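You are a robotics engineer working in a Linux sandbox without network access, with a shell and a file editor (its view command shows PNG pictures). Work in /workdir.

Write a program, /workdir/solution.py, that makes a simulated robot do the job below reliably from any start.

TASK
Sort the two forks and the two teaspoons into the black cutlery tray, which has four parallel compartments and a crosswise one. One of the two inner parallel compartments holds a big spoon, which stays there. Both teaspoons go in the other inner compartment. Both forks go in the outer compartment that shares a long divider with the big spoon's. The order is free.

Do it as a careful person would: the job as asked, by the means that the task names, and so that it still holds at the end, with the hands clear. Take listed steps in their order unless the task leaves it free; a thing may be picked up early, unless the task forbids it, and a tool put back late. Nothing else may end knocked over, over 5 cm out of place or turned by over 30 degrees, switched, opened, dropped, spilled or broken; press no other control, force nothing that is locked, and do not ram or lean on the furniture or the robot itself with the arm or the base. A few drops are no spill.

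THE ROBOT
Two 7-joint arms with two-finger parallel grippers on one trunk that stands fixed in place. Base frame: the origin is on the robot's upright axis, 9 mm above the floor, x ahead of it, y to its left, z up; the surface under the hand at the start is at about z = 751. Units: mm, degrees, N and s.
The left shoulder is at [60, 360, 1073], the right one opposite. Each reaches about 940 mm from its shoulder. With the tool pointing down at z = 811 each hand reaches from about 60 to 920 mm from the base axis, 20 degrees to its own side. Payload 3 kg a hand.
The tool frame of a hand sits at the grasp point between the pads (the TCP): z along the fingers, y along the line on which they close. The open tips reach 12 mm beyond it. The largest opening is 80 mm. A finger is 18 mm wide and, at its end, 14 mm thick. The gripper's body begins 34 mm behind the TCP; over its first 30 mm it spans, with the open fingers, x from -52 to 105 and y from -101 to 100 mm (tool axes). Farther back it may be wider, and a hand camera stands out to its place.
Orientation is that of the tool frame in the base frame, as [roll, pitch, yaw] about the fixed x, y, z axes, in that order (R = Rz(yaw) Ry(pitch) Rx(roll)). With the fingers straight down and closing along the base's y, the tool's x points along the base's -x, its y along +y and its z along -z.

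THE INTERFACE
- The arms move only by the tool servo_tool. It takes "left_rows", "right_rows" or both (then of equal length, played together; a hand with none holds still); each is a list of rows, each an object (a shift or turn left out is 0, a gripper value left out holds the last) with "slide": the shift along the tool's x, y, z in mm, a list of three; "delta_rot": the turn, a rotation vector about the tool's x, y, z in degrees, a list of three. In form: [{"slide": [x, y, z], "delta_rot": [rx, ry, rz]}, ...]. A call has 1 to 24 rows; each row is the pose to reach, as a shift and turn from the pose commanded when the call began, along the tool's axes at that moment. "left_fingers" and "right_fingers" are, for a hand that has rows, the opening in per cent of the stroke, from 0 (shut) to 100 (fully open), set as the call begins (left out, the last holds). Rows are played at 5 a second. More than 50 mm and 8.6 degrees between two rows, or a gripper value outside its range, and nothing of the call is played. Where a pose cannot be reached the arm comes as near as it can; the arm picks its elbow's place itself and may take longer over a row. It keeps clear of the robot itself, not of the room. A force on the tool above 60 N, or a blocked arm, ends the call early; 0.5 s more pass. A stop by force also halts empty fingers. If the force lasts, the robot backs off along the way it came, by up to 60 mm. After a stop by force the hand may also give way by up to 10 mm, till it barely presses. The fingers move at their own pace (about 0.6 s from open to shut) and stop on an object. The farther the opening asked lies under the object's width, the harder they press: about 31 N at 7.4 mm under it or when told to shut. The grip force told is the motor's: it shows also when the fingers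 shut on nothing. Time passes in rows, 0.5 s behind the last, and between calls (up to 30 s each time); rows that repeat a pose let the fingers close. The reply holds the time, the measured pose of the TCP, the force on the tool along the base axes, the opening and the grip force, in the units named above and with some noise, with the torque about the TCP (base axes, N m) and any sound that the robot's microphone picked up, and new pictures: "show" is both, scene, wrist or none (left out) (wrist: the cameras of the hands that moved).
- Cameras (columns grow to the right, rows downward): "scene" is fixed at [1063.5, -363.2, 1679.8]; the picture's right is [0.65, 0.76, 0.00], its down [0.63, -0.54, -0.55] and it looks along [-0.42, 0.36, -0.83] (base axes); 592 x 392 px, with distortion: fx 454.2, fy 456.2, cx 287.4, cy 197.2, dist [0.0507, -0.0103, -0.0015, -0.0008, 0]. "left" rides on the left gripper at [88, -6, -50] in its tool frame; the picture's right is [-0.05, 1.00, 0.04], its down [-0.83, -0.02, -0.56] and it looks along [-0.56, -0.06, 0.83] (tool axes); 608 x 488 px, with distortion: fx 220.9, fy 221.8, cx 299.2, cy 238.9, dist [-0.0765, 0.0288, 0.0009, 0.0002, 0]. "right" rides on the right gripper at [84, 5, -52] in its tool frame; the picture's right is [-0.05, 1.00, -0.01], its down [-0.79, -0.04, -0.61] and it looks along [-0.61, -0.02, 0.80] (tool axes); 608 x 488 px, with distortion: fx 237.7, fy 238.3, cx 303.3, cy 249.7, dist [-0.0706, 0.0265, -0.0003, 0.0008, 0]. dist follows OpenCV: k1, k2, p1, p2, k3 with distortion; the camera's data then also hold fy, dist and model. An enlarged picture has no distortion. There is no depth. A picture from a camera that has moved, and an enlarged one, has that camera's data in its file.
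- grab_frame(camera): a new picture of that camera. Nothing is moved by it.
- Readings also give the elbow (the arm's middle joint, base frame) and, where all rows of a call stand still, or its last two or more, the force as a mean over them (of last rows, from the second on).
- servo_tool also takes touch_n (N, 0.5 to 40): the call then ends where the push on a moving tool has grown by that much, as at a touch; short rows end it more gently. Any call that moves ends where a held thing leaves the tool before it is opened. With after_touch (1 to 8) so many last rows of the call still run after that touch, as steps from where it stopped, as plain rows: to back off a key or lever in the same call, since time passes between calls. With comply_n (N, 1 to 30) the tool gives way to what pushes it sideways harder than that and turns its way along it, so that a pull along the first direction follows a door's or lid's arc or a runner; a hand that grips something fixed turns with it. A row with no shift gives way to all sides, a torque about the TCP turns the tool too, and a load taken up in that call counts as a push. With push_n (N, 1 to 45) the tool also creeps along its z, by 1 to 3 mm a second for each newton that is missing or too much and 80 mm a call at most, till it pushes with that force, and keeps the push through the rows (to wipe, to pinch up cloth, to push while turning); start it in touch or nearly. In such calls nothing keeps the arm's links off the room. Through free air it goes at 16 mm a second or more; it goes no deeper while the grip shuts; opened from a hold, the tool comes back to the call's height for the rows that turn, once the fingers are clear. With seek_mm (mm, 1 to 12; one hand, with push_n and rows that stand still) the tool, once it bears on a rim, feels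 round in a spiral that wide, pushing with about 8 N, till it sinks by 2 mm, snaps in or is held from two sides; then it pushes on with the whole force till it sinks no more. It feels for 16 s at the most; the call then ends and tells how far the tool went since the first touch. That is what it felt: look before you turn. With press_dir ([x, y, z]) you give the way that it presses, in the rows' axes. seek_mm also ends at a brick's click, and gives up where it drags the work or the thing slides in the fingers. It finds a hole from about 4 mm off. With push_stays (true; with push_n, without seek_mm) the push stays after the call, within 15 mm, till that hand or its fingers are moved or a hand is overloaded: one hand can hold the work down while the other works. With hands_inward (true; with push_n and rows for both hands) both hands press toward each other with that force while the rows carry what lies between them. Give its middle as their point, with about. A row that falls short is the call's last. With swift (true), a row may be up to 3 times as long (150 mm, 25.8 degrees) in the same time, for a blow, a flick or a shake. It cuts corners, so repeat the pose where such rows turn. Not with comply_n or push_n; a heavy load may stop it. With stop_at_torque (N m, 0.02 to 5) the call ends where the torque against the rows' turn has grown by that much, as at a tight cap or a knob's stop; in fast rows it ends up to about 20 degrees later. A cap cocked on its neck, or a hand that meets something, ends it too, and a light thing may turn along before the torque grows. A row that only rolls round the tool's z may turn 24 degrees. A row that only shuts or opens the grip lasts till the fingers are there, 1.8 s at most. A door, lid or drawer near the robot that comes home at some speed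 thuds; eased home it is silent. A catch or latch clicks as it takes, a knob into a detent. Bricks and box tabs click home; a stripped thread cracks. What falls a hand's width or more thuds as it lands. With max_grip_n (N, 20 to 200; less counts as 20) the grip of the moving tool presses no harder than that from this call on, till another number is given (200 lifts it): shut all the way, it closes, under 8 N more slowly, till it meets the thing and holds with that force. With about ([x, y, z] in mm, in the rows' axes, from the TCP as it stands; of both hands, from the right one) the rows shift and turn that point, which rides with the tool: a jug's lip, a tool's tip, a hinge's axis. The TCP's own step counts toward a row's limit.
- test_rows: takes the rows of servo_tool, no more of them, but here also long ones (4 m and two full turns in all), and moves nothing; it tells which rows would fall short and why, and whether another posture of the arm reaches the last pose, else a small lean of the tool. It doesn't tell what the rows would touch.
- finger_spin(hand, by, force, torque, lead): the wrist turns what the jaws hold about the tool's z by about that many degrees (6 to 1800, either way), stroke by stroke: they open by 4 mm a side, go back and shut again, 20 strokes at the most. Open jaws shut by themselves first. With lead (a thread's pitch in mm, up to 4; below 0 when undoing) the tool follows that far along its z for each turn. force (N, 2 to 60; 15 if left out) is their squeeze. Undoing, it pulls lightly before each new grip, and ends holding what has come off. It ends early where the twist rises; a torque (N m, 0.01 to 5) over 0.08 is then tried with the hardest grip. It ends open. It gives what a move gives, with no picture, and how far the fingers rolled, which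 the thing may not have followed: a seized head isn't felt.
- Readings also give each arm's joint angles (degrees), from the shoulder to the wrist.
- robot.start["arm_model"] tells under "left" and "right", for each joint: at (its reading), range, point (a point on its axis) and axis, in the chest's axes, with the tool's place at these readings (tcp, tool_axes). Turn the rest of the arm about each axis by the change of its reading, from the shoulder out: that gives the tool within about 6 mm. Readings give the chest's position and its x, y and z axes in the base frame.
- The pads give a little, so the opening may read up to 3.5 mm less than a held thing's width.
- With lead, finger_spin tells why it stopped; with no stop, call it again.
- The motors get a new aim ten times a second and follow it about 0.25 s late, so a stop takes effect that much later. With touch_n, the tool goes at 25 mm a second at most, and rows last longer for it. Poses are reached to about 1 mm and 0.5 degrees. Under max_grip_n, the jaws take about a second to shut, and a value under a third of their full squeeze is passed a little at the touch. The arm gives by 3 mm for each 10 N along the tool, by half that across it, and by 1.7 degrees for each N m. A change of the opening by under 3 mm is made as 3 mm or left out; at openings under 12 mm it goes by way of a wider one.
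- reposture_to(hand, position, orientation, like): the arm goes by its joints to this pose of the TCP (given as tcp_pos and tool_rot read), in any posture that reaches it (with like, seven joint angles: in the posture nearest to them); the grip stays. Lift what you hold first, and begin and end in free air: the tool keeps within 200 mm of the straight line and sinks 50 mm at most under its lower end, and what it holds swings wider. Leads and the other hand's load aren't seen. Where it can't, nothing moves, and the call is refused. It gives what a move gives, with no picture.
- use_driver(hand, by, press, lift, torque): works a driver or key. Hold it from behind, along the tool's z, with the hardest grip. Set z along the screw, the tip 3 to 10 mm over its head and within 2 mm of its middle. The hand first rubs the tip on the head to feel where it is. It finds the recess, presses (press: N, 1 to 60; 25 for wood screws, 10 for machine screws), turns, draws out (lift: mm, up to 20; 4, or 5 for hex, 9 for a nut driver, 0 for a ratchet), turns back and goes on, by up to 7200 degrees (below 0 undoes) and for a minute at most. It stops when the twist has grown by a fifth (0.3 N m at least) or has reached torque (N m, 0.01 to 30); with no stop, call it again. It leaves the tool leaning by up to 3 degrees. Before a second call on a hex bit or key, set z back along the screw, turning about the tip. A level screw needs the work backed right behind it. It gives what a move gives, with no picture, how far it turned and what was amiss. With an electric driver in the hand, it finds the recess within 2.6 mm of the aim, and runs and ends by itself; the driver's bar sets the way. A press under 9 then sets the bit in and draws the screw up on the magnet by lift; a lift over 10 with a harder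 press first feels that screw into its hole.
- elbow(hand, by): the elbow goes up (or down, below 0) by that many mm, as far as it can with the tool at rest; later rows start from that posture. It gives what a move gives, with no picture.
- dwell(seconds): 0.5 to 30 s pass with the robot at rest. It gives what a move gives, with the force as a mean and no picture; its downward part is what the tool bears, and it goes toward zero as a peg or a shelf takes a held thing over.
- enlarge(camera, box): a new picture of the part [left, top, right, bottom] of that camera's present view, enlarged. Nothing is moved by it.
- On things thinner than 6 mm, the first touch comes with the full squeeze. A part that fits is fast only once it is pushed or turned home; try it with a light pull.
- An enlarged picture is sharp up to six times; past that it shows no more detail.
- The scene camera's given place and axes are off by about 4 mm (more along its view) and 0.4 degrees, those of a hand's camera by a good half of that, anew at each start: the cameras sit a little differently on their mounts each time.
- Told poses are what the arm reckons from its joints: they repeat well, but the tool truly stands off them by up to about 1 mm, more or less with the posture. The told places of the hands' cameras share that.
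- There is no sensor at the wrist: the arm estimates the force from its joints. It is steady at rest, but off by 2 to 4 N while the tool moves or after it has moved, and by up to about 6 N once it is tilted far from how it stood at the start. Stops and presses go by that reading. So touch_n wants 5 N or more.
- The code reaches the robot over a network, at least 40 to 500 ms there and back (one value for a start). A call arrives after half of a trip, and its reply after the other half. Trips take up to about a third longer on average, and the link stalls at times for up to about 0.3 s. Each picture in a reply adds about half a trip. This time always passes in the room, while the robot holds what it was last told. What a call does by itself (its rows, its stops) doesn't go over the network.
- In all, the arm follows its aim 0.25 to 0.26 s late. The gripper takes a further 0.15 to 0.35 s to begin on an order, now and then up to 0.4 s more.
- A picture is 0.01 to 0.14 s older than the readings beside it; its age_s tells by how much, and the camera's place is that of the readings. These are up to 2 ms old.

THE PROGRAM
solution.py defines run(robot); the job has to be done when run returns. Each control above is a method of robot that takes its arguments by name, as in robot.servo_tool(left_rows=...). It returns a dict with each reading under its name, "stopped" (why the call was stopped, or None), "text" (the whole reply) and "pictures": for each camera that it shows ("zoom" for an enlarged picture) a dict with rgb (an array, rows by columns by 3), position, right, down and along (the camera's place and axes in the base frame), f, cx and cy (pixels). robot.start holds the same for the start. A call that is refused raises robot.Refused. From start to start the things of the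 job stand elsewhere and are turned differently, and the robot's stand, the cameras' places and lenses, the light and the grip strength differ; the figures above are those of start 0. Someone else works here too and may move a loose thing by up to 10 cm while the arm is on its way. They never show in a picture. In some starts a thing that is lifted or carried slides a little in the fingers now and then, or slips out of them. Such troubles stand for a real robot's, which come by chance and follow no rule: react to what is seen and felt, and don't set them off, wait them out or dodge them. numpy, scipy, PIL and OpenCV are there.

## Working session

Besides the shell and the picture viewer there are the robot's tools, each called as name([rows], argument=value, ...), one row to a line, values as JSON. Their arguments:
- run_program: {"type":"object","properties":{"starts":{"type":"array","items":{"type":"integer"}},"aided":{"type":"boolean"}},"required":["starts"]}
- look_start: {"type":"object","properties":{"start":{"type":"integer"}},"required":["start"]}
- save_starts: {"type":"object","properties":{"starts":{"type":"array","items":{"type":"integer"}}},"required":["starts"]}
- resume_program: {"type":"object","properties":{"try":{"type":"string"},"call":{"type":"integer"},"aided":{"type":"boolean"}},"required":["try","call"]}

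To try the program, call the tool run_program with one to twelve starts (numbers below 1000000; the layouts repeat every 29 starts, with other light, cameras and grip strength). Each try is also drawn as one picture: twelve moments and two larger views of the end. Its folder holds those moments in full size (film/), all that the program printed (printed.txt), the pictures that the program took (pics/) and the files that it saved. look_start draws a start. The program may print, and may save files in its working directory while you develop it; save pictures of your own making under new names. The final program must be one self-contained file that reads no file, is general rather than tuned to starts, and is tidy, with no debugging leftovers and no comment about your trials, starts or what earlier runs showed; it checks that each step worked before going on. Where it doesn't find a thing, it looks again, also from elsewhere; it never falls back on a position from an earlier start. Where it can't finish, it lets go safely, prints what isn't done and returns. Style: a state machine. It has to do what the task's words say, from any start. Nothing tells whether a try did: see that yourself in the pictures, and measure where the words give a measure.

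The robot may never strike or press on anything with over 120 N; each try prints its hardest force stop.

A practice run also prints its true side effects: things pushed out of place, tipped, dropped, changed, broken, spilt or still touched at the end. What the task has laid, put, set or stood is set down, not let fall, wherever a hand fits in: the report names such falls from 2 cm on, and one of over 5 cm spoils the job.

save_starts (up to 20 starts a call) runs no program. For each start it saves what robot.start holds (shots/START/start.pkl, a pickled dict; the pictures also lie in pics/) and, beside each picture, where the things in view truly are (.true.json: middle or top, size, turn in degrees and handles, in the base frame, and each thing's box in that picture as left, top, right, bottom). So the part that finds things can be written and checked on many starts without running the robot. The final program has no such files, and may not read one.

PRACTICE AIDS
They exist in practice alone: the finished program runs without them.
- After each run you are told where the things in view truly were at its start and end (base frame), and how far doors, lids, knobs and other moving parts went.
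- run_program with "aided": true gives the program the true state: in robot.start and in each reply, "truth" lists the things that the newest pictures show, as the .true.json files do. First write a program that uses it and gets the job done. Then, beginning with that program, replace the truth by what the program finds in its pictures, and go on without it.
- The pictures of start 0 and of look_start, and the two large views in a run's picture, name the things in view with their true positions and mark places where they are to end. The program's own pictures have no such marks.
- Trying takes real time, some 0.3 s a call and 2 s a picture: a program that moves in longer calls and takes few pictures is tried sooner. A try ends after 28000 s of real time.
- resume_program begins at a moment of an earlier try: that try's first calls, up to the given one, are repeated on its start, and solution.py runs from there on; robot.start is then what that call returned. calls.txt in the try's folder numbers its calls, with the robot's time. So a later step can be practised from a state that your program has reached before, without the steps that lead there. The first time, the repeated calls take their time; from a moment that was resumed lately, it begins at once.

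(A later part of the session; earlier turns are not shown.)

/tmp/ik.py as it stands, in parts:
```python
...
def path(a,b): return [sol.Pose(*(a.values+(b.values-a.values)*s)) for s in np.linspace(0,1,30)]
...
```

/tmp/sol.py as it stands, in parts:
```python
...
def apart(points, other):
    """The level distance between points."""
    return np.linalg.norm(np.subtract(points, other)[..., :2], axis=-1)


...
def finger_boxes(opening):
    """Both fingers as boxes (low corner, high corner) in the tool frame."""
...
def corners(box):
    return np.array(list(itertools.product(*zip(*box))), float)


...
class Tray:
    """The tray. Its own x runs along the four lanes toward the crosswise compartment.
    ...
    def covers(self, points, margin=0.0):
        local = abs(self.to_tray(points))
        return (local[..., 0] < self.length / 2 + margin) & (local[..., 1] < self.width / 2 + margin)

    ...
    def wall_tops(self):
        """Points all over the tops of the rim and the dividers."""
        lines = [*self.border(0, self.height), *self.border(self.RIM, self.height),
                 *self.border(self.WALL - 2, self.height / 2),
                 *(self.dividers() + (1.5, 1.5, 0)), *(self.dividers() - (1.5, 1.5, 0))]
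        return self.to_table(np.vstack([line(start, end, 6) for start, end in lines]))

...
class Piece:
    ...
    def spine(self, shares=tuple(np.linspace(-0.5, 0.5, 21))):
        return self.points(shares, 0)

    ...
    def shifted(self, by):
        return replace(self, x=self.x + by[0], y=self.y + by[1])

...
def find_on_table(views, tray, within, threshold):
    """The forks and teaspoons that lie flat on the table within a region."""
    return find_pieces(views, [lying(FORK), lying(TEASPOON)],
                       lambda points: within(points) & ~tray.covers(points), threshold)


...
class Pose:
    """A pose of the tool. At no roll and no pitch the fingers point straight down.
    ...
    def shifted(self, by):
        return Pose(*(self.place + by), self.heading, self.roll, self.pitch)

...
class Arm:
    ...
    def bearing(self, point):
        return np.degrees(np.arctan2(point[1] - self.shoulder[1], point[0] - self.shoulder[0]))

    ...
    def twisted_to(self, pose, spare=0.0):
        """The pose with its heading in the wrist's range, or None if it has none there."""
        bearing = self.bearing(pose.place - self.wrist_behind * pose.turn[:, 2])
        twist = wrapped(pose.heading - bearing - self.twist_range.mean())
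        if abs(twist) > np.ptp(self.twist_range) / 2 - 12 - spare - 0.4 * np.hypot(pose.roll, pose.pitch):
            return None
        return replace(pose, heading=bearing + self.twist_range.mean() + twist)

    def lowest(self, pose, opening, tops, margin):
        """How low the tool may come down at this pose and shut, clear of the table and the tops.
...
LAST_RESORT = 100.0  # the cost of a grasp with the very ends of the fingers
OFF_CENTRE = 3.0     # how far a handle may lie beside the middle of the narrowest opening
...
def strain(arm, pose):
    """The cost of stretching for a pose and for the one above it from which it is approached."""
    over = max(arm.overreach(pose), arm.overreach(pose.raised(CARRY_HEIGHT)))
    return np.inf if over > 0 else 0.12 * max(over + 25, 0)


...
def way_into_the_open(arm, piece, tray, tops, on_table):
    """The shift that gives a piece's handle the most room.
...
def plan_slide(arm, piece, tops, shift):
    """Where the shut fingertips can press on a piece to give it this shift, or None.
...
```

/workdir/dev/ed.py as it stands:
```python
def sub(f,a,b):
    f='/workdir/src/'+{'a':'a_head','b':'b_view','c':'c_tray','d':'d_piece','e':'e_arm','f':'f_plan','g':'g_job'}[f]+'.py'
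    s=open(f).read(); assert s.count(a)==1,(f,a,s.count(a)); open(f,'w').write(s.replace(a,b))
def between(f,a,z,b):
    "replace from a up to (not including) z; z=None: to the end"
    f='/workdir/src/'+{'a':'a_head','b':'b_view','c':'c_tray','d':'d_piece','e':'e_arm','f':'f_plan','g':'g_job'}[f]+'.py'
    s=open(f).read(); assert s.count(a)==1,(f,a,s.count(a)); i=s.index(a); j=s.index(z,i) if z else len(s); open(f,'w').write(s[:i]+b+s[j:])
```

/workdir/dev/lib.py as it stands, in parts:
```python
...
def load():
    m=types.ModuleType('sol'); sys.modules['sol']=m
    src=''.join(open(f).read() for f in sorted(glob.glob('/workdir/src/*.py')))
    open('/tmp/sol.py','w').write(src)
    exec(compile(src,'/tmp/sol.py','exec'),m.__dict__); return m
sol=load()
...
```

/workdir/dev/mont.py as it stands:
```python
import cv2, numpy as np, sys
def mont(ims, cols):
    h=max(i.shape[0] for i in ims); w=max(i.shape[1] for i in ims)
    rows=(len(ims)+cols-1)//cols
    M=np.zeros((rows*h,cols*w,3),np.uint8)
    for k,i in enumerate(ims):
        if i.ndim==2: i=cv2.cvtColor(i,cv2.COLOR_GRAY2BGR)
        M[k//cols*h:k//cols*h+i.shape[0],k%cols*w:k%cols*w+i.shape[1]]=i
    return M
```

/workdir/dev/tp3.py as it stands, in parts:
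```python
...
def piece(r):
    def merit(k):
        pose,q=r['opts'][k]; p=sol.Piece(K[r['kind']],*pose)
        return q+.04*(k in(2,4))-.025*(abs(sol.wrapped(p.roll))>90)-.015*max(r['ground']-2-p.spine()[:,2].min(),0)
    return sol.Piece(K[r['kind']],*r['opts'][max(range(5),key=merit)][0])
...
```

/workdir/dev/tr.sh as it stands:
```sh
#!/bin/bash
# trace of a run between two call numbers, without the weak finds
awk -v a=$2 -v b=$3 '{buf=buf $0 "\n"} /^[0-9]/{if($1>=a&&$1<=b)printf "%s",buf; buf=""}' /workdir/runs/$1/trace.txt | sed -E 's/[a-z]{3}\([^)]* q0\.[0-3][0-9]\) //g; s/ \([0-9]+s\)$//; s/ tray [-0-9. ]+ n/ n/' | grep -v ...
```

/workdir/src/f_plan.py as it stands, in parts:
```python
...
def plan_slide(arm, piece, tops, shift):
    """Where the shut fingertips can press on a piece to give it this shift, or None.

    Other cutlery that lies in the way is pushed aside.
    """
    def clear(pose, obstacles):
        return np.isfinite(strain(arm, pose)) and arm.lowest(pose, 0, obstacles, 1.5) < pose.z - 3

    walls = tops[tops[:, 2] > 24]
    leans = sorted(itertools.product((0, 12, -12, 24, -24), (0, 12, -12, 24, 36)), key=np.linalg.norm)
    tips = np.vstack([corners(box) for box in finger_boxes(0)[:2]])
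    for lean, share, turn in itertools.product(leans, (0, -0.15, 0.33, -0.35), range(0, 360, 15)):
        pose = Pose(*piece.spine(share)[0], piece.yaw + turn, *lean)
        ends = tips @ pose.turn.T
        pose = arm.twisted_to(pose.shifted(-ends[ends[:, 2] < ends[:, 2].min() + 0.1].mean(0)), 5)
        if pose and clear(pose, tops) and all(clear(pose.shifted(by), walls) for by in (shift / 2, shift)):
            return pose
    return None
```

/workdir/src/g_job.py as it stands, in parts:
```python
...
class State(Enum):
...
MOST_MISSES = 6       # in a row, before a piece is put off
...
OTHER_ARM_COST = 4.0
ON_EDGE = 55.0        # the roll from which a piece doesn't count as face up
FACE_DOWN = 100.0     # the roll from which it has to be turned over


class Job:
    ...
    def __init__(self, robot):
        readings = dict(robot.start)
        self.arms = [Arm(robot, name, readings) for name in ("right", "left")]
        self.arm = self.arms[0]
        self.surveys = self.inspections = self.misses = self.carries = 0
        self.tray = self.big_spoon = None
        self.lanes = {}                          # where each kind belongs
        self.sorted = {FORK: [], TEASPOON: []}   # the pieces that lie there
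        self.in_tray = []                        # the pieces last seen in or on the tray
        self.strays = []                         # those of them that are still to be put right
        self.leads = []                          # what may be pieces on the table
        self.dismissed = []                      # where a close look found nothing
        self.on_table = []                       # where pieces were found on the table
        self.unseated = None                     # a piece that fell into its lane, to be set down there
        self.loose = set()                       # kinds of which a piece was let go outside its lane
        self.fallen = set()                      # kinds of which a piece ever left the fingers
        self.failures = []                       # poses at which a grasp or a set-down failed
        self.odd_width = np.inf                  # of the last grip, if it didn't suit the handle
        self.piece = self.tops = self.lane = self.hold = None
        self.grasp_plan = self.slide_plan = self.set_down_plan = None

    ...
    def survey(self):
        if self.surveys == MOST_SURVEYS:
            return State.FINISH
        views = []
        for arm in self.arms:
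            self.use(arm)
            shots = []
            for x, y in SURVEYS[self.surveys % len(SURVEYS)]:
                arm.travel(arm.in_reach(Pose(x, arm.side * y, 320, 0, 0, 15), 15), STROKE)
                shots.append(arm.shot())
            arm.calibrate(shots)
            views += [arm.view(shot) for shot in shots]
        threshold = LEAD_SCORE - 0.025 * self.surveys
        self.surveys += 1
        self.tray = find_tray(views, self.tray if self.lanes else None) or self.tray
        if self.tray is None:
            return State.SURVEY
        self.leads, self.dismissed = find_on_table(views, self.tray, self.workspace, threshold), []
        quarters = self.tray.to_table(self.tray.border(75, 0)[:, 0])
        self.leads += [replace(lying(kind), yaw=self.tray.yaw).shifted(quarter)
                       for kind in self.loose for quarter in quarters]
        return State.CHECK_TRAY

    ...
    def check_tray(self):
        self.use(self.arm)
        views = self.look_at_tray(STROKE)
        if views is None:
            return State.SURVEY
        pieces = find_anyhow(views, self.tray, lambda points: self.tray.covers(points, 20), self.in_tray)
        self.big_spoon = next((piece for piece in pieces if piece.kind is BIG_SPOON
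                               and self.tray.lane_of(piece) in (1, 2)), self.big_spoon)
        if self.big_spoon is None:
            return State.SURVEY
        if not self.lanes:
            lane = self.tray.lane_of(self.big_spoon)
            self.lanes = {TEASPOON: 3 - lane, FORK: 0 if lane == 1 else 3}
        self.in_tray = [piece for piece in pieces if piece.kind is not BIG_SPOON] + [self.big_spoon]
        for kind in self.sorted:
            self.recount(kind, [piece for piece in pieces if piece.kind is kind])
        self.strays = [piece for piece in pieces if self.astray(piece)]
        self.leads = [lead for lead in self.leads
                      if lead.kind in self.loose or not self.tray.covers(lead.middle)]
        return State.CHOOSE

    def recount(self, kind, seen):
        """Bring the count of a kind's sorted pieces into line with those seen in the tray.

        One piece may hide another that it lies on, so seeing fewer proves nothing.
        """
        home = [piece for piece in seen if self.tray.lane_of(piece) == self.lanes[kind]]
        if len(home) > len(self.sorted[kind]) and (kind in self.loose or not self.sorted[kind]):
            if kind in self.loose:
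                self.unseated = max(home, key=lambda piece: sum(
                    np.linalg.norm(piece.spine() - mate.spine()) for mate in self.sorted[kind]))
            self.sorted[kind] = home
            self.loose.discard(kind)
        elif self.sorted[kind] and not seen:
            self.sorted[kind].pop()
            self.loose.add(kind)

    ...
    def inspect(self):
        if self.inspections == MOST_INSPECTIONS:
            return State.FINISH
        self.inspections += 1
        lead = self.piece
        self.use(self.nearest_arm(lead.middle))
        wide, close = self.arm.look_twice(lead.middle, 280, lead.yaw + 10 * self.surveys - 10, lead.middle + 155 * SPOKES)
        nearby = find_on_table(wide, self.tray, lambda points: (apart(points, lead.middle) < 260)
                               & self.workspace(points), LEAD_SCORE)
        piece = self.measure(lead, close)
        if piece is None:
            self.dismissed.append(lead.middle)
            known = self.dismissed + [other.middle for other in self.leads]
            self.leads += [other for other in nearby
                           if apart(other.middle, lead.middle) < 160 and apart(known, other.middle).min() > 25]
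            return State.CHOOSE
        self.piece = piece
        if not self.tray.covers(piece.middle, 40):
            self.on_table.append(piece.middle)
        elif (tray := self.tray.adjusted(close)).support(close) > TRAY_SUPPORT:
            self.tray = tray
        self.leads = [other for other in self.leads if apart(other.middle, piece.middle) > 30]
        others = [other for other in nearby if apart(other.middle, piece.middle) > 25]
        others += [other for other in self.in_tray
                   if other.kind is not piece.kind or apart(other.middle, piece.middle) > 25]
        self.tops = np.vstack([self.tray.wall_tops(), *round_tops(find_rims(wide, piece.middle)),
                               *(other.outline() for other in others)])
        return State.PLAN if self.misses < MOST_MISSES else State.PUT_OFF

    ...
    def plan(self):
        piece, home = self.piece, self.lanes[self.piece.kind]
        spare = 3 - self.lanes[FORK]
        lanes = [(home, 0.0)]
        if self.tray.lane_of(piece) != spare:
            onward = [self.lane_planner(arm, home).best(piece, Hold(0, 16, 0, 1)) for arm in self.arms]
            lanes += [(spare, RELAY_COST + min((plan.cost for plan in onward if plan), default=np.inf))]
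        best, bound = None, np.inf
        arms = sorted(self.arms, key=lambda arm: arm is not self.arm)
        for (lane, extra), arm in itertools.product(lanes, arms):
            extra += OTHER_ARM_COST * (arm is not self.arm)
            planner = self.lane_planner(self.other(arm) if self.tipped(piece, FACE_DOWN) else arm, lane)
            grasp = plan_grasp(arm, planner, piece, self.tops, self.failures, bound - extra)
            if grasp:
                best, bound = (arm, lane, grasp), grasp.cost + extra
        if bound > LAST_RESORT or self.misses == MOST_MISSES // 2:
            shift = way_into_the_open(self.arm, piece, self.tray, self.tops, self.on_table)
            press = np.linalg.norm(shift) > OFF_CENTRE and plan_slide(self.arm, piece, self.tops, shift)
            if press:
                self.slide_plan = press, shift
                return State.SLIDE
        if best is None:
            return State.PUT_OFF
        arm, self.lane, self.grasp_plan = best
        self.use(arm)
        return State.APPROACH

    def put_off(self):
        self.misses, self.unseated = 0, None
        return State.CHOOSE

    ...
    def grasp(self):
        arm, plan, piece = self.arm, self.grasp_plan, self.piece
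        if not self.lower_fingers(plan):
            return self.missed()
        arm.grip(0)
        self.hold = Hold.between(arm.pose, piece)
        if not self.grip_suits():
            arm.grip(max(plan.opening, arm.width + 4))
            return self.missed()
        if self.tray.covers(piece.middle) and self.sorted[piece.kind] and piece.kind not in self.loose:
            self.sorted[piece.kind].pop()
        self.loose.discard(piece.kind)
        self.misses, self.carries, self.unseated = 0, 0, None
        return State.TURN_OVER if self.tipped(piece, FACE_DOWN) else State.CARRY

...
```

```bash
cd /workdir/dev && cat > t2.py <<'E'
from lib import *
import itertools
from dataclasses import replace
job=pickle.load(open('/tmp/job29.pkl','rb')); p=job.piece; arm=job.arm; tops=job.tops; shift=np.array([0,-90.,0])
walls=tops[tops[:,2]>24]
tips=np.vstack([sol.corners(b) for b in sol.finger_boxes(0)[:2]])
print(len(tops),len(job.tray.wall_tops()))
rest=tops[len(job.tray.wall_tops()):]; near=rest[sol.apart(rest,p.middle)<200]; print(near[::max(1,len(near)//25)].round())
out=[]
for lean,share,turn in itertools.product(itertools.product((0,12,-12,24,-24),(0,12,-12,24,36)),(0,-.15,.33,-.35),range(0,360,15)):
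    pose=sol.Pose(*p.spine(share)[0],p.yaw+turn,*lean); ends=tips@pose.turn.T
    pose=arm.twisted_to(pose.shifted(-ends[ends[:,2]<ends[:,2].min()+.1].mean(0)),5)
    if pose: out.append((round(arm.lowest(pose,0,tops,1.5)-pose.z,1),[round(arm.lowest(pose.shifted(b),0,walls,1.5)-pose.z,1) for b in(shift/2,shift)],round(sol.strain(arm,pose),1),lean,share,turn))
for o in sorted(out)[:12]: print(o)
E
export OMP_NUM_THREADS=1; python t2.py | sed 's/np.float64//g'
```

```text
1972 1092
[[ 765. -379.   10.]
 [ 730. -386.   10.]
 [ 741. -390.   10.]
 [ 454. -220.   10.]
 [ 454. -241.   11.]
 [ 589.  -83.    8.]
 [ 606.  -84.    9.]
 [ 623.  -84.   10.]
 [ 640.  -84.   11.]
 [ 657.  -85.   12.]
 [ 674.  -82.    5.]
 [ 691.  -82.    0.]
 [ 707.  -89.    4.]
 [ 589.  -88.   13.]
 [ 606.  -89.   13.]
 [ 623.  -88.   14.]
 [ 640.  -88.   15.]
 [ 657.  -88.   15.]
 [ 673.  -97.   18.]
 [ 690. -102.   18.]
 [ 707.  -99.   12.]
 [ 520. -100.    7.]
 [ 519.  -74.    8.]
 [ 509. -105.    7.]
 [ 509.  -79.    8.]
 [ 702.  -35.   27.]
 [ 727.  -35.   26.]]
((4.7), [(-41.3), (-41.3)], 0.0, (0, 0), 0.33, 90)
((8.2), [(7.1), (-38.8)], 0.0, (0, 12), 0.33, 90)
((8.5), [(7.0), (-38.8)], 0.0, (0, 12), 0.33, 105)
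((9.8), [(-0.1), (-0.1)], 0.0, (-24, 12), 0.33, 75)
((9.9), [(-0.1), (-0.1)], 0.0, (24, 12), 0.33, 120)
((11.9), [(-20.6), (-0.4)], 0.0, (-12, 0), 0.33, 285)
((11.9), [(-10.6), (-22.4)], 0.0, (12, 0), 0.33, 105)
((14.7), [(-5.0), (-33.7)], 0.0, (-12, 12), -0.35, 105)
((15.0), [(-4.4), (-33.7)], 0.0, (12, 12), -0.35, 90)
((15.3), [(-11.4), (-22.4)], 0.0, (-12, 0), 0.33, 90)
((16.2), [(-23.9), (-1.9)], 0.0, (0, 0), 0.33, 285)
((16.2), [(-4.3), (-41.3)], 0.0, (0, 0), 0.33, 105)
```

```bash
cd /workdir/dev && cat > t3.py <<'E'
from lib import *
job=pickle.load(open('/tmp/job29.pkl','rb')); p=job.piece
for arm in job.arms:
    sh=sol.way_into_the_open(arm,p,job.tray,job.tops,job.on_table)
    print(arm.twist_range,sh,sol.plan_slide(arm,p,job.tops,sh))
E
export OMP_NUM_THREADS=1; python t3.py | sed 's/np.float64//g'; cd ..; cat src/d_piece.py
```

```text
[-119.  209.] [ -0. -90.   0.] None
[-209.  119.] [-82.22 -36.61   0.  ] None
# ---------------------------------------------------------------- the cutlery

class Kind:
    """A kind of cutlery: its range of lengths and its shape, in shares of its length.

    A piece's own x runs from its middle toward its head, and its z up from what it lies on.
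    Probes are points at which edges of a given direction are looked for. They come in
    groups: five on the outline, and three beside it that should find nothing.
    """

    def __init__(self, name, lengths, profile, shoulders, prone_slope, tines=()):
        """profile lists x, half the width and the height; tines lists their y.

        prone_slope is the slope of a piece that rests face down.
        """
        self.name, self.lengths, self.prone_slope = name, lengths, prone_slope
        self.profile = np.array(profile).T

        def on_tines(*places):
            return [(x, side * y, self.height(x), -1) for x in places for y in tines for side in (1, -1)]

        tip, widest = self.half_width(0.49), self.half_width(0.3)
        groups = [
            self.sides(-0.47, -0.22, 8),
            self.sides(-0.18, shoulders[0] - 0.05, 8),
            [(x, y, z, 1j * np.sign(c.imag)) for x, y, z, c in self.sides(*shoulders, 6)],
            self.sides(shoulders[1] + 0.03, 0.48, 8) + on_tines(0.29, 0.37, 0.45),
            [(-0.499, y, 0.01, 1) for y in (-0.008, 0, 0.008)]
            + (on_tines(0.487) or [(0.492, y, self.height(0.5), 1) for y in (-0.015, 0, 0.015)]),
            [(x, y, 0.01, -1) for x in np.linspace(-0.64, -0.52, 5) for y in (-0.026, 0.026)],
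            [(x, y * tip, self.height(0.5), -1) for x in (0.51, 0.55, 0.59) for y in (-0.9, -0.3, 0.3, 0.9)],
            [(x, y * widest, 0.04, -1) for x in np.linspace(-0.1, 0.06, 5) for y in (-1, 1)],
        ]
        probes = np.array([probe for group in groups for probe in group], np.complex64)
        self.probes, self.directions = probes[:, :3].real, probes[:, 3]
        self.groups = np.repeat(np.eye(len(groups), dtype=np.float32), [len(g) for g in groups], 0)

    def half_width(self, x):
        return np.interp(x, self.profile[0], self.profile[1])

    def height(self, x):
        return np.interp(x, self.profile[0], self.profile[2])

    def sides(self, start, end, count):
        """Probes on both sides of a stretch of the outline."""
        probes = []
        for x in np.linspace(start, end, count):
            flare = (self.half_width(x + 0.012) - self.half_width(x - 0.012)) / 0.024
            for side in (1, -1):
                normal = complex(-flare, side)
                probes.append((x, side * self.half_width(x), self.height(x), (normal / abs(normal)) ** 2))
        return probes

    def scores(self, poses, views, claimed=None, parts=slice(None)):
        """How well the views show these parts of a piece at each pose (0 to 1).

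        Edges on the claimed outline, which belong to other pieces, don't count.
        """
        if len(poses) > 400:
            return np.concatenate([self.scores(half, views, claimed, parts)
                                   for half in np.array_split(poses, 2)])
        points = posed(self.probes, poses)
        field, seen = edges_at(views, points)
        turn = np.exp(2j * np.radians(poses[:, 3:4])).astype(np.complex64)
        directions = np.where(abs(wrapped(poses[:, 5:6])) < 90, self.directions, self.directions.conj())
        support = (field * np.conj(directions * turn)).real
        for view in views if claimed is not None else ():
            mine, theirs = (np.stack(view.project(p), -1) for p in (points, claimed))
            support[np.linalg.norm(mine[..., None, :] - theirs, axis=-1).min(-1) < 3] = 0
        counts = np.maximum(seen @ self.groups, 0.6 * self.groups.sum(0))
        end, neck, shoulders, head, tips, past_end, past_head, flanks = np.maximum(support @ self.groups / counts, 0).T
        evidence = [end - 0.8 * past_end, neck - 0.5 * flanks, shoulders, head - 0.8 * past_head]
        return np.exp(np.log(np.maximum(evidence, 0) + 0.02)[parts].mean(0)) * (0.85 + 0.3 * tips)


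def posed(own, poses):
    """Own points of a piece at each of the poses (x, y, z, yaw, slope, roll, length)."""
    poses = np.asarray(poses, np.float32)
    yaw, slope, roll = np.exp(1j * np.radians(poses[:, 3:6])).T[..., None]
    x, y, z = np.asarray(own, np.float32).T
    section = (y + 1j * (z - ROLL_AXIS)) * roll
    side = (x + 1j * (section.imag + ROLL_AXIS)) * slope
    plan = (side.real + 1j * section.real) * yaw
    return poses[:, None, :3] + poses[:, None, 6:] * np.stack([plan.real, plan.imag, side.imag], -1)


LEAD_SCORE = 0.3   # from here on, what looks like a piece from afar is worth a closer look
SURE_SCORE = 0.41  # from here on, what looks like a piece from close by is one
ROLL_AXIS = 0.04   # its height in a piece, as a share of the length
LANDMARKS = (-0.4, 0.2)  # a place near the handle's end and one on the head
FREE_LEEWAY = (5, 2, 3, 2, 3, 12, 8)
RESTING_LEEWAY = (4, 1.5, 0.4, 1.5, 0.3, 6, 6)
SPOON_PROFILE = [(-0.5, 0.008, 0.011), (-0.48, 0.027, 0.01), (-0.42, 0.029, 0.007),
                 (-0.29, 0.026, 0.021), (0, 0.016, 0.075), (0.14, 0.012, 0.093),
                 (0.17, 0.02, 0.085), (0.215, 0.068, 0.078), (0.27, 0.096, 0.074),
                 (0.335, 0.104, 0.072), (0.415, 0.088, 0.072), (0.47, 0.055, 0.072),
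                 (0.5, 0.014, 0.072)]
FORK_PROFILE = [(-0.5, 0.008, 0.013), (-0.48, 0.026, 0.011), (-0.43, 0.027, 0.008),
                (-0.26, 0.024, 0.019), (0, 0.014, 0.05), (0.07, 0.012, 0.06),
                (0.11, 0.018, 0.06), (0.17, 0.047, 0.047), (0.22, 0.061, 0.028),
                (0.265, 0.061, 0.013), (0.33, 0.061, 0.005), (0.38, 0.06, 0.018),
                (0.5, 0.058, 0.106)]
FORK = Kind("fork", (174, 218), FORK_PROFILE, (0.115, 0.2), 5.5, tines=(0.018, 0.05))
TEASPOON = Kind("teaspoon", (128, 152), SPOON_PROFILE, (0.18, 0.265), -3.5)
BIG_SPOON = Kind("big spoon", (174, 204), SPOON_PROFILE, (0.18, 0.265), -3.5)


@dataclass(frozen=True)
class Piece:
    """A piece of cutlery. z is that of its ground under its middle; slope lifts its head."""

    kind: Kind
    x: float
    y: float
    z: float
    yaw: float
    slope: float
    roll: float
    length: float
    score: float = 0.0

    @property
    def pose(self):
        return np.array([self.x, self.y, self.z, self.yaw, self.slope, self.roll, self.length])

    @property
    def middle(self):
        return self.pose[:3]

    def points(self, shares, side):
        shares = np.atleast_1d(shares)
        own = np.stack([shares, side * self.kind.half_width(shares), self.kind.height(shares)], -1)
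        return posed(own, [self.pose])[0].astype(float)

    def spine(self, shares=tuple(np.linspace(-0.5, 0.5, 21))):
        return self.points(shares, 0)

    def outline(self):
        return np.vstack([self.points(np.linspace(-0.5, 0.5, 80), side) for side in (1, -1)])

    def shifted(self, by):
        return replace(self, x=self.x + by[0], y=self.y + by[1])

    def in_sight(self, views):
        """Whether the views show both ends of the piece, and what lies beyond them."""
        return edges_at(views, self.spine((-0.56, -0.5, 0.3, 0.5, 0.56)))[1].all()

    def fitted(self, views, leeway, partly=False):
        """The pose near this one that the views support best.

        leeway is how far it may be off: along, across, in z, yaw, slope, roll and length.
        With partly, the parts of it that are out of sight don't count.
        """
        basis = np.diag(np.array(leeway, float))
        basis[:2, :3] = leeway[0] * direction(self.yaw), leeway[1] * direction(self.yaw + 90)
        seen = edges_at(views, posed(self.kind.probes, [self.pose])[0])[1]
        parts = (seen @ self.kind.groups > 0.5 * self.kind.groups.sum(0))[:4]
        if not (partly and parts.any()):
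            parts = slice(None)
        random = np.random.default_rng(0)
        mean, spread = np.zeros(7), np.eye(7)
        for _ in range(10):
            steps = np.vstack([np.zeros(7), mean, random.multivariate_normal(mean, spread, 200)])
            poses = self.pose + steps @ basis
            poses[:, 6] = np.clip(poses[:, 6], *self.kind.lengths)
            scores = self.kind.scores(poses, views, parts=parts)
            order = np.argsort(0.002 * (steps ** 2).sum(1) - scores)
            mean, spread = steps[order[:12]].mean(0), 0.2 * spread + np.cov(steps[order[:16]].T)
        return Piece(self.kind, *poses[order[0]], float(scores[order[0]]))

    def flattened(self, views):
        """The pose near this one that the views support best, lying face up on the table."""
        return replace(self, z=0, slope=0, roll=0).fitted(views, (4, 1, 0.5, 1, 0, 5, 6))

    def ranged(self, view, views, rolls, heights=(np.arange(0.0, 93.0, 4.0),) * 2):
        """Of the poses that look like this one in the view, the one that all views support best.

        These rolls are tried, and these heights of the two landmarks.
        """
        end, head = (view.locate(*view.project(point), height)
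                     for point, height in zip(self.spine(LANDMARKS), heights))
        spans, heads = (head - end[:, None]).reshape(-1, 3), np.tile(head, (len(end), 1))
        run, rise = np.diff([LANDMARKS, self.kind.height(LANDMARKS)])[:, 0]
        own_head = [(LANDMARKS[1], 0, self.kind.height(LANDMARKS[1]))]
        poses = np.zeros((len(rolls), len(spans), 7))
        for batch, roll in zip(poses, np.radians(rolls)):
            yaw = np.arctan2(spans[:, 1], spans[:, 0]) + np.arctan2(rise * np.sin(roll), run)
            slope = np.arctan2(spans[:, 2], apart(spans, 0)) - np.arctan2(rise * np.cos(roll), run)
            batch[:, 3:6] = np.degrees(np.stack(np.broadcast_arrays(yaw, slope, roll), -1))
            batch[:, 6] = np.clip(np.linalg.norm(spans, axis=1) / run, *self.kind.lengths)
            batch[:, :3] = heads - posed(own_head, batch)[:, 0]
        poses = poses.reshape(-1, 7)
        scores = self.kind.scores(poses, views)
        return Piece(self.kind, *poses[scores.argmax()], float(scores.max()))

    def settled(self, views, ground):
        """The likeliest of the poses that look like this one: on either face, raised or not.

        Lying face up and resting on the ground are preferred, and nothing sinks into the ground.
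        """
        def merit(piece):
            sunk = max(ground - 2 - piece.spine()[:, 2].min(), 0)
            return piece.score - 0.025 * (abs(wrapped(piece.roll)) > 90) - 0.015 * sunk

        free, resting = [self], []
        for roll, slope in ((0, 0), (180, self.kind.prone_slope)):
            rolls = roll + np.array([0, 15, -15, 35, -35])
            free.append(self.ranged(views[0], views, rolls).fitted(views, FREE_LEEWAY))
            model = replace(self, slope=slope, roll=roll)
            heights = model.spine(LANDMARKS)[:, 2:] - model.spine()[:, 2].min() + ground + 1
            resting.append(self.ranged(views[0], views, rolls[:3], heights).fitted(views, RESTING_LEEWAY))
        free, resting = max(free, key=merit), max(resting, key=merit)
        return resting if merit(resting) > merit(free) - 0.04 else free


def lying(kind, z=0.0, slope=0.0, roll=0.0):
    """A template for pieces of this kind that lie this way, wherever they are."""
    return Piece(kind, 0, 0, z, 0, slope, roll, np.mean(kind.lengths))


def guess_pieces(view, template, within):
    """The likeliest poses in one view for a piece that lies like the template."""
    column, row, yaw = view.streaks
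    middles = view.locate(column, row, template.spine(0.0)[0, 2])
    keep = within(middles) & (np.linalg.norm(middles - view.origin, axis=1) < 1.5 * view.origin[2])
    turns = np.array([-2.5, 0, 2.5, 177.5, 180, 182.5])
    poses = np.tile(template.pose, (keep.sum() * len(turns), 1))
    poses[:, :2] = np.repeat(middles[keep, :2], len(turns), 0)
    poses[:, 3] = (yaw[keep, None] + turns).ravel()
    scores = template.kind.scores(poses, [view]) if keep.any() else np.zeros(1)
    guesses = []
    while len(guesses) < 5 and scores.max() > 0.17:
        best = poses[scores.argmax()]
        guesses.append(Piece(template.kind, *best, float(scores.max())))
        alike = abs(wrapped(poses[:, 3] - best[3])) < 15
        scores[alike & (apart(poses, best) < 15)] = 0
    return guesses


def same_pose(a, b):
    gaps = np.linalg.norm(a.spine((-0.5, 0.5)) - b.spine((-0.5, 0.5)), axis=1)
    return a.kind is b.kind and a.roll == b.roll and gaps.max() < 6


def find_pieces(views, templates, within, threshold, any_height=False, known=()):
    """The pieces that the views show within a region, the clearest first.

    Known pieces are looked for as well, so that they aren't taken for something else.
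    """
    guesses = [guess.ranged(view, views, (0, 40, -40, 180)) if any_height else guess
               for view in views for template in templates
               for guess in guess_pieces(view, template, within)]
    distinct = list(known)
    for guess in sorted(guesses, key=lambda piece: -piece.score):
        if len(distinct) < 40 and not any(same_pose(guess, other) for other in distinct):
            distinct.append(guess)
    fits = []
    for guess in distinct:
        near = [view for view in views if view.sees(guess.spine()).mean() > 0.6]
        near = sorted(near, key=lambda view: np.linalg.norm(view.origin - guess.middle))[:3]
        if near:
            leeway = FREE_LEEWAY if any_height else (5, 2, 1.5, 2, 0.7, 4, 8)
            fits.append((guess.fitted(near, leeway), near))
    pieces, claimed = [], None
    while fits:
        scores = [fit.kind.scores(fit.pose[None], near, claimed)[0] for fit, near in fits]
        if max(scores) < threshold:
            break
        fit, near = fits.pop(int(np.argmax(scores)))
        claimed = fit.outline() if claimed is None else np.vstack([claimed, fit.outline()])
        if fit.in_sight(near):
            pieces.append(replace(fit, score=float(max(scores))))
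    return pieces


def find_on_table(views, tray, within, threshold):
    """The forks and teaspoons that lie flat on the table within a region."""
    return find_pieces(views, [lying(FORK), lying(TEASPOON)],
                       lambda points: within(points) & ~tray.covers(points), threshold)


def find_anyhow(views, tray, within, known):
    """The pieces within a region, be they in the tray, across its walls or leaning on them."""
    lines = tray.adjusted(views).top_lines()
    templates = [lying(kind, z, slope) for kind in (FORK, TEASPOON)
                 for z, slope in ((Tray.FLOOR, 0), (42, 0), (28, 20), (28, -20))]
    templates += [lying(TEASPOON, 35, 35), lying(TEASPOON, 35, -35), lying(BIG_SPOON, Tray.FLOOR)]
    views = [view.without(lines) for view in views]
    pieces = find_pieces(views, templates, within, SURE_SCORE, any_height=True, known=known)
    return [piece.settled(views, tray.ground(piece.middle)) for piece in pieces]
```

```bash
cd /workdir/dev && cat >> t2.py <<'E'
print()
for o in sorted(out):
    if o[3] in((0,-12),(0,24),(0,36),(0,12),(0,0)) and o[5] in(90,270) and o[4] in (.33,0): print(o)
print(arm.bearing(p.middle))
E
export OMP_NUM_THREADS=1; python t2.py | sed 's/np.float64//g' | tail -16
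```

```text
((15.0), [(-4.4), (-33.7)], 0.0, (12, 12), -0.35, 90)
((15.3), [(-11.4), (-22.4)], 0.0, (-12, 0), 0.33, 90)
((16.2), [(-23.9), (-1.9)], 0.0, (0, 0), 0.33, 285)
((16.2), [(-4.3), (-41.3)], 0.0, (0, 0), 0.33, 105)

((4.7), [(-41.3), (-41.3)], 0.0, (0, 0), 0.33, 90)
((8.2), [(7.1), (-38.8)], 0.0, (0, 12), 0.33, 90)
((19.2), [(4.4), (-41.5)], 0.0, (0, 12), 0, 90)
((23.7), [(20.4), (-27.6)], 0.0, (0, 24), 0.33, 90)
((33.2), [(33.5), (-9.8)], 0.0, (0, 36), 0.33, 90)
((33.8), [(16.4), (-30.2)], 0.0, (0, 24), 0, 90)
((39.4), [(26.6), (-2.6)], 0.0, (0, 36), 0, 90)
((45.6), [(-19.4), (-26.7)], 0.0, (0, -12), 0, 90)
((47.0), [(-24.1), (-24.1)], 0.0, (0, -12), 0.33, 90)
((47.3), [(-7.0), (-43.9)], 0.0, (0, 0), 0, 90)
13.61768255756507
```

```bash
cd /workdir && dev/tr.sh 014_start46 190 420 | grep -v found | cut -c1-160 | head -64
```

```text
   TRUE teas [740, -35, 767] a -97.0 tilt 18
194 INSPECT r tea(742,-100,4 a-113 s0 r-15 L141 q0.48)
201 PLAN r [725 -143 27 -8 0 0] by [-8.  1.  0.]
   # 205 STOP touch [[725.6, -142.4, 784.4]]
201 SLIDE r 
   TRUE teas [736, -99, 767] a -113.0 tilt 176
206 CHECK_TRAY r  n[1, 2]
214 INSPECT r tea(736,-98,9 a-111 s0 r175 L140 q0.62)
220 PLAN r [754 -52 30 -6 0 0] by [-11.   1.   0.]
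220 SLIDE r 
   TRUE teas [730, -98, 764] a -109.0 tilt 174
224 CHECK_TRAY r  n[1, 2]
232 INSPECT r tea(730,-97,4 a-108 s0 r-10 L140 q0.54)
238 PLAN r [716 -141 27 -3 0 0] by [ 5. -0. -0.]
   # 241 STOP touch [[716.3, -141.0, 784.7]]
238 SLIDE r 
   TRUE teas [733, -35, 767] a -103.0 tilt 18
242 CHECK_TRAY r  n[1, 2]
250 INSPECT r tea(736,-95,8 a-110 s-3 r176 L147 q0.61)
256 PLAN r [754 -48 33 -20 0 0] by [-11.   1.   0.]
256 SLIDE r 
261 CHECK_TRAY r  n[1, 2]
269 INSPECT r tea(730,-96,4 a-108 s0 r-12 L142 q0.54)
275 PLAN r [716 -141 27 -3 0 0] by [ 5. -0. -0.]
   # 278 STOP touch [[716.6, -141.0, 784.5]]
275 SLIDE r 
279 CHECK_TRAY r  n[1, 2]
287 INSPECT r 
293 PUT_OFF r 
293 INSPECT l for(715,301,0 a101 s0 r5 L189 q0.51)
300 PLAN l c25.2 [727 224 14 -79 0 6] o12.5 True lane 3
   # 304 STOP touch [[727.3, 224.2, 768.5]]
302 GRASP l w10.1 odd inf felt-seen 0.3
306 CARRY l hold -78,15,6,1 c1.6 [595 -110 19 -94 0 6] low23 w10.1
   TRUE fork [602, -29, 851] a 85.0 tilt 1
309 SET_DOWN l 
   TRUE fork [601, -30, 773] a 85.0 tilt 1
313 CHECK_TRAY l  n[2, 2]
319 INSPECT r tea(735,-97,8 a-110 s-3 r177 L139 q0.58)
327 PLAN r [752 -52 33 -35 0 0] by [-9.  1.  0.]
327 SLIDE r 
   TRUE teas [731, -98, 767] a -109.0 tilt 176
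331 CHECK_TRAY r  n[2, 2]
338 FINISH r 
```

```bash
cd /workdir/dev && cat > /tmp/ed1.py <<'E'
import sys; sys.path.insert(0,'/workdir/dev')
from ed import *
sub('g','''FACE_DOWN = 100.0 ''','''MOST_DRAG = 35.0      # by which slides inside the tray may take it along
FACE_DOWN = 100.0 ''')
sub('g','''ON_EDGE = 55.0        # the roll from which a piece doesn't count as face up
MOST_DRAG = 35.0      # by which slides inside the tray may take it along
''','''MOST_DRAG = 35.0      # by which slides inside the tray may take the tray along
ON_EDGE = 55.0        # the roll from which a piece doesn't count as face up
''')
sub('g','''        self.tray = self.big_spoon = None
''','''        self.tray = self.first_tray = self.big_spoon = None
''')
sub('g','''        self.dismissed = []                      # where''','''        self.postponed = []                      # pieces to come back to after the next survey
        self.dismissed = []                      # where''')
sub('g','''        self.loose = set()                       # kinds of which a piece was let go outside its lane
''','''        self.loose = []                          # the kinds of the pieces let go outside their lanes
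''')
sub('g','''        self.leads, self.dismissed = find_on_table(views, self.tray, self.workspace, threshold), []
''','''        self.leads = find_on_table(views, self.tray, self.workspace, threshold) + self.postponed
        self.postponed, self.dismissed = [], []
''')
sub('g','for kind in self.loose for quarter in quarters]','for kind in self.sorted if kind in self.loose for quarter in quarters]')
sub('g','''            self.lanes = {TEASPOON: 3 - lane, FORK: 0 if lane == 1 else 3}
''','''            self.lanes = {TEASPOON: 3 - lane, FORK: 0 if lane == 1 else 3}
            self.first_tray = self.tray
''')
sub('g','''            if kind in self.loose:
                self.unseated = max(''','''            if kind in self.loose:
                self.loose.remove(kind)
                self.unseated = max(''')
sub('g','''            self.sorted[kind] = home
            self.loose.discard(kind)
''','''            self.sorted[kind] = home
''')
sub('g','''            self.sorted[kind].pop()
            self.loose.add(kind)''','''            self.sorted[kind].pop()
            self.loose.append(kind)''')
sub('g','''            self.dismissed.append(lead.middle)
''','''            self.in_tray = [other for other in self.in_tray if other is not lead]
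            self.dismissed.append(lead.middle)
''')
between('g','''        if bound > LAST_RESORT or self.misses''','''        if best is None:
            return State.PUT_OFF''','''        if bound > LAST_RESORT or self.misses == MOST_MISSES // 2:
            self.slide_plan = self.useful_slide()
            if self.slide_plan:
                return State.SLIDE
''')
sub('g','''    def put_off(self):
        self.misses, self.unseated = 0, None
''','''    def useful_slide(self):
        """Where to press on the piece and how far to draw it, or None."""
        shift = way_into_the_open(self.arm, self.piece, self.tray, self.tops, self.on_table)
        drag = apart(self.tray.middle + shift, self.first_tray.middle)
        if np.linalg.norm(shift) <= OFF_CENTRE or self.tray.covers(self.piece.middle, -Tray.RIM) and drag > MOST_DRAG:
            return None
        press = plan_slide(self.arm, self.piece, self.tops, shift)
        return press and (press, shift)

    def put_off(self):
        self.postponed.append(self.piece)
        self.misses, self.unseated = 0, None
''')
sub('g','''        if self.tray.covers(piece.middle) and self.sorted[piece.kind] and piece.kind not in self.loose:
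            self.sorted[piece.kind].pop()
        self.loose.discard(piece.kind)
''','''        if piece.kind in self.loose:
            self.loose.remove(piece.kind)
        elif self.tray.covers(piece.middle) and self.sorted[piece.kind]:
            self.sorted[piece.kind].pop()
''')
import re
s=open('/workdir/src/g_job.py').read().replace('self.loose.add(','self.loose.append('); open('/workdir/src/g_job.py','w').write(s)
sub('f','''    for lean, share, turn in itertools.product(leans, (0, -0.15, 0.33, -0.35), range(0, 360, 15)):
        pose = Pose(*piece.spine(share)[0], piece.yaw + turn, *lean)
''','''    spots = piece.spine((0, -0.15, 0.33, -0.35))
    ahead = shift / np.linalg.norm(shift)
    spots = [*spots, spots[0] + 6 * ahead, spots[2] + 12 * ahead]
    for lean, spot, turn in itertools.product(leans, spots, range(0, 360, 15)):
        pose = Pose(*spot, piece.yaw + turn, *lean)
''')
E
python /tmp/ed1.py && export OMP_NUM_THREADS=1 && python t3.py | sed 's/np.float64//g'; cd ..; grep -n "loose" src/g_job.py
```

```text
[-119.  209.] [ -0. -90.   0.] Pose(x=(701.9345407687204), y=(-228.04926682783687), z=(19.709372364126068), heading=(96.30091213275145), roll=12, pitch=-12)
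[-209.  119.] [-82.22 -36.61   0.  ] None
58:        self.loose = []                          # the kinds of the pieces let go outside their lanes
97:        if piece.kind not in self.loose and apart(piece.middle, self.big_spoon.middle) < 30:
130:                       for kind in self.sorted if kind in self.loose for quarter in quarters]
164:                      if lead.kind in self.loose or not self.tray.covers(lead.middle)]
173:        if len(home) > len(self.sorted[kind]) and (kind in self.loose or not self.sorted[kind]):
174:            if kind in self.loose:
175:                self.loose.remove(kind)
181:            self.loose.append(kind)
242:        searches = (anyhow(), flat()) if self.loose else (flat(), anyhow())
313:        if piece.kind in self.loose:
314:            self.loose.remove(piece.kind)
426:            self.loose.append(kind)
434:        self.loose.append(self.piece.kind)
447:        self.loose.append(self.piece.kind)
```

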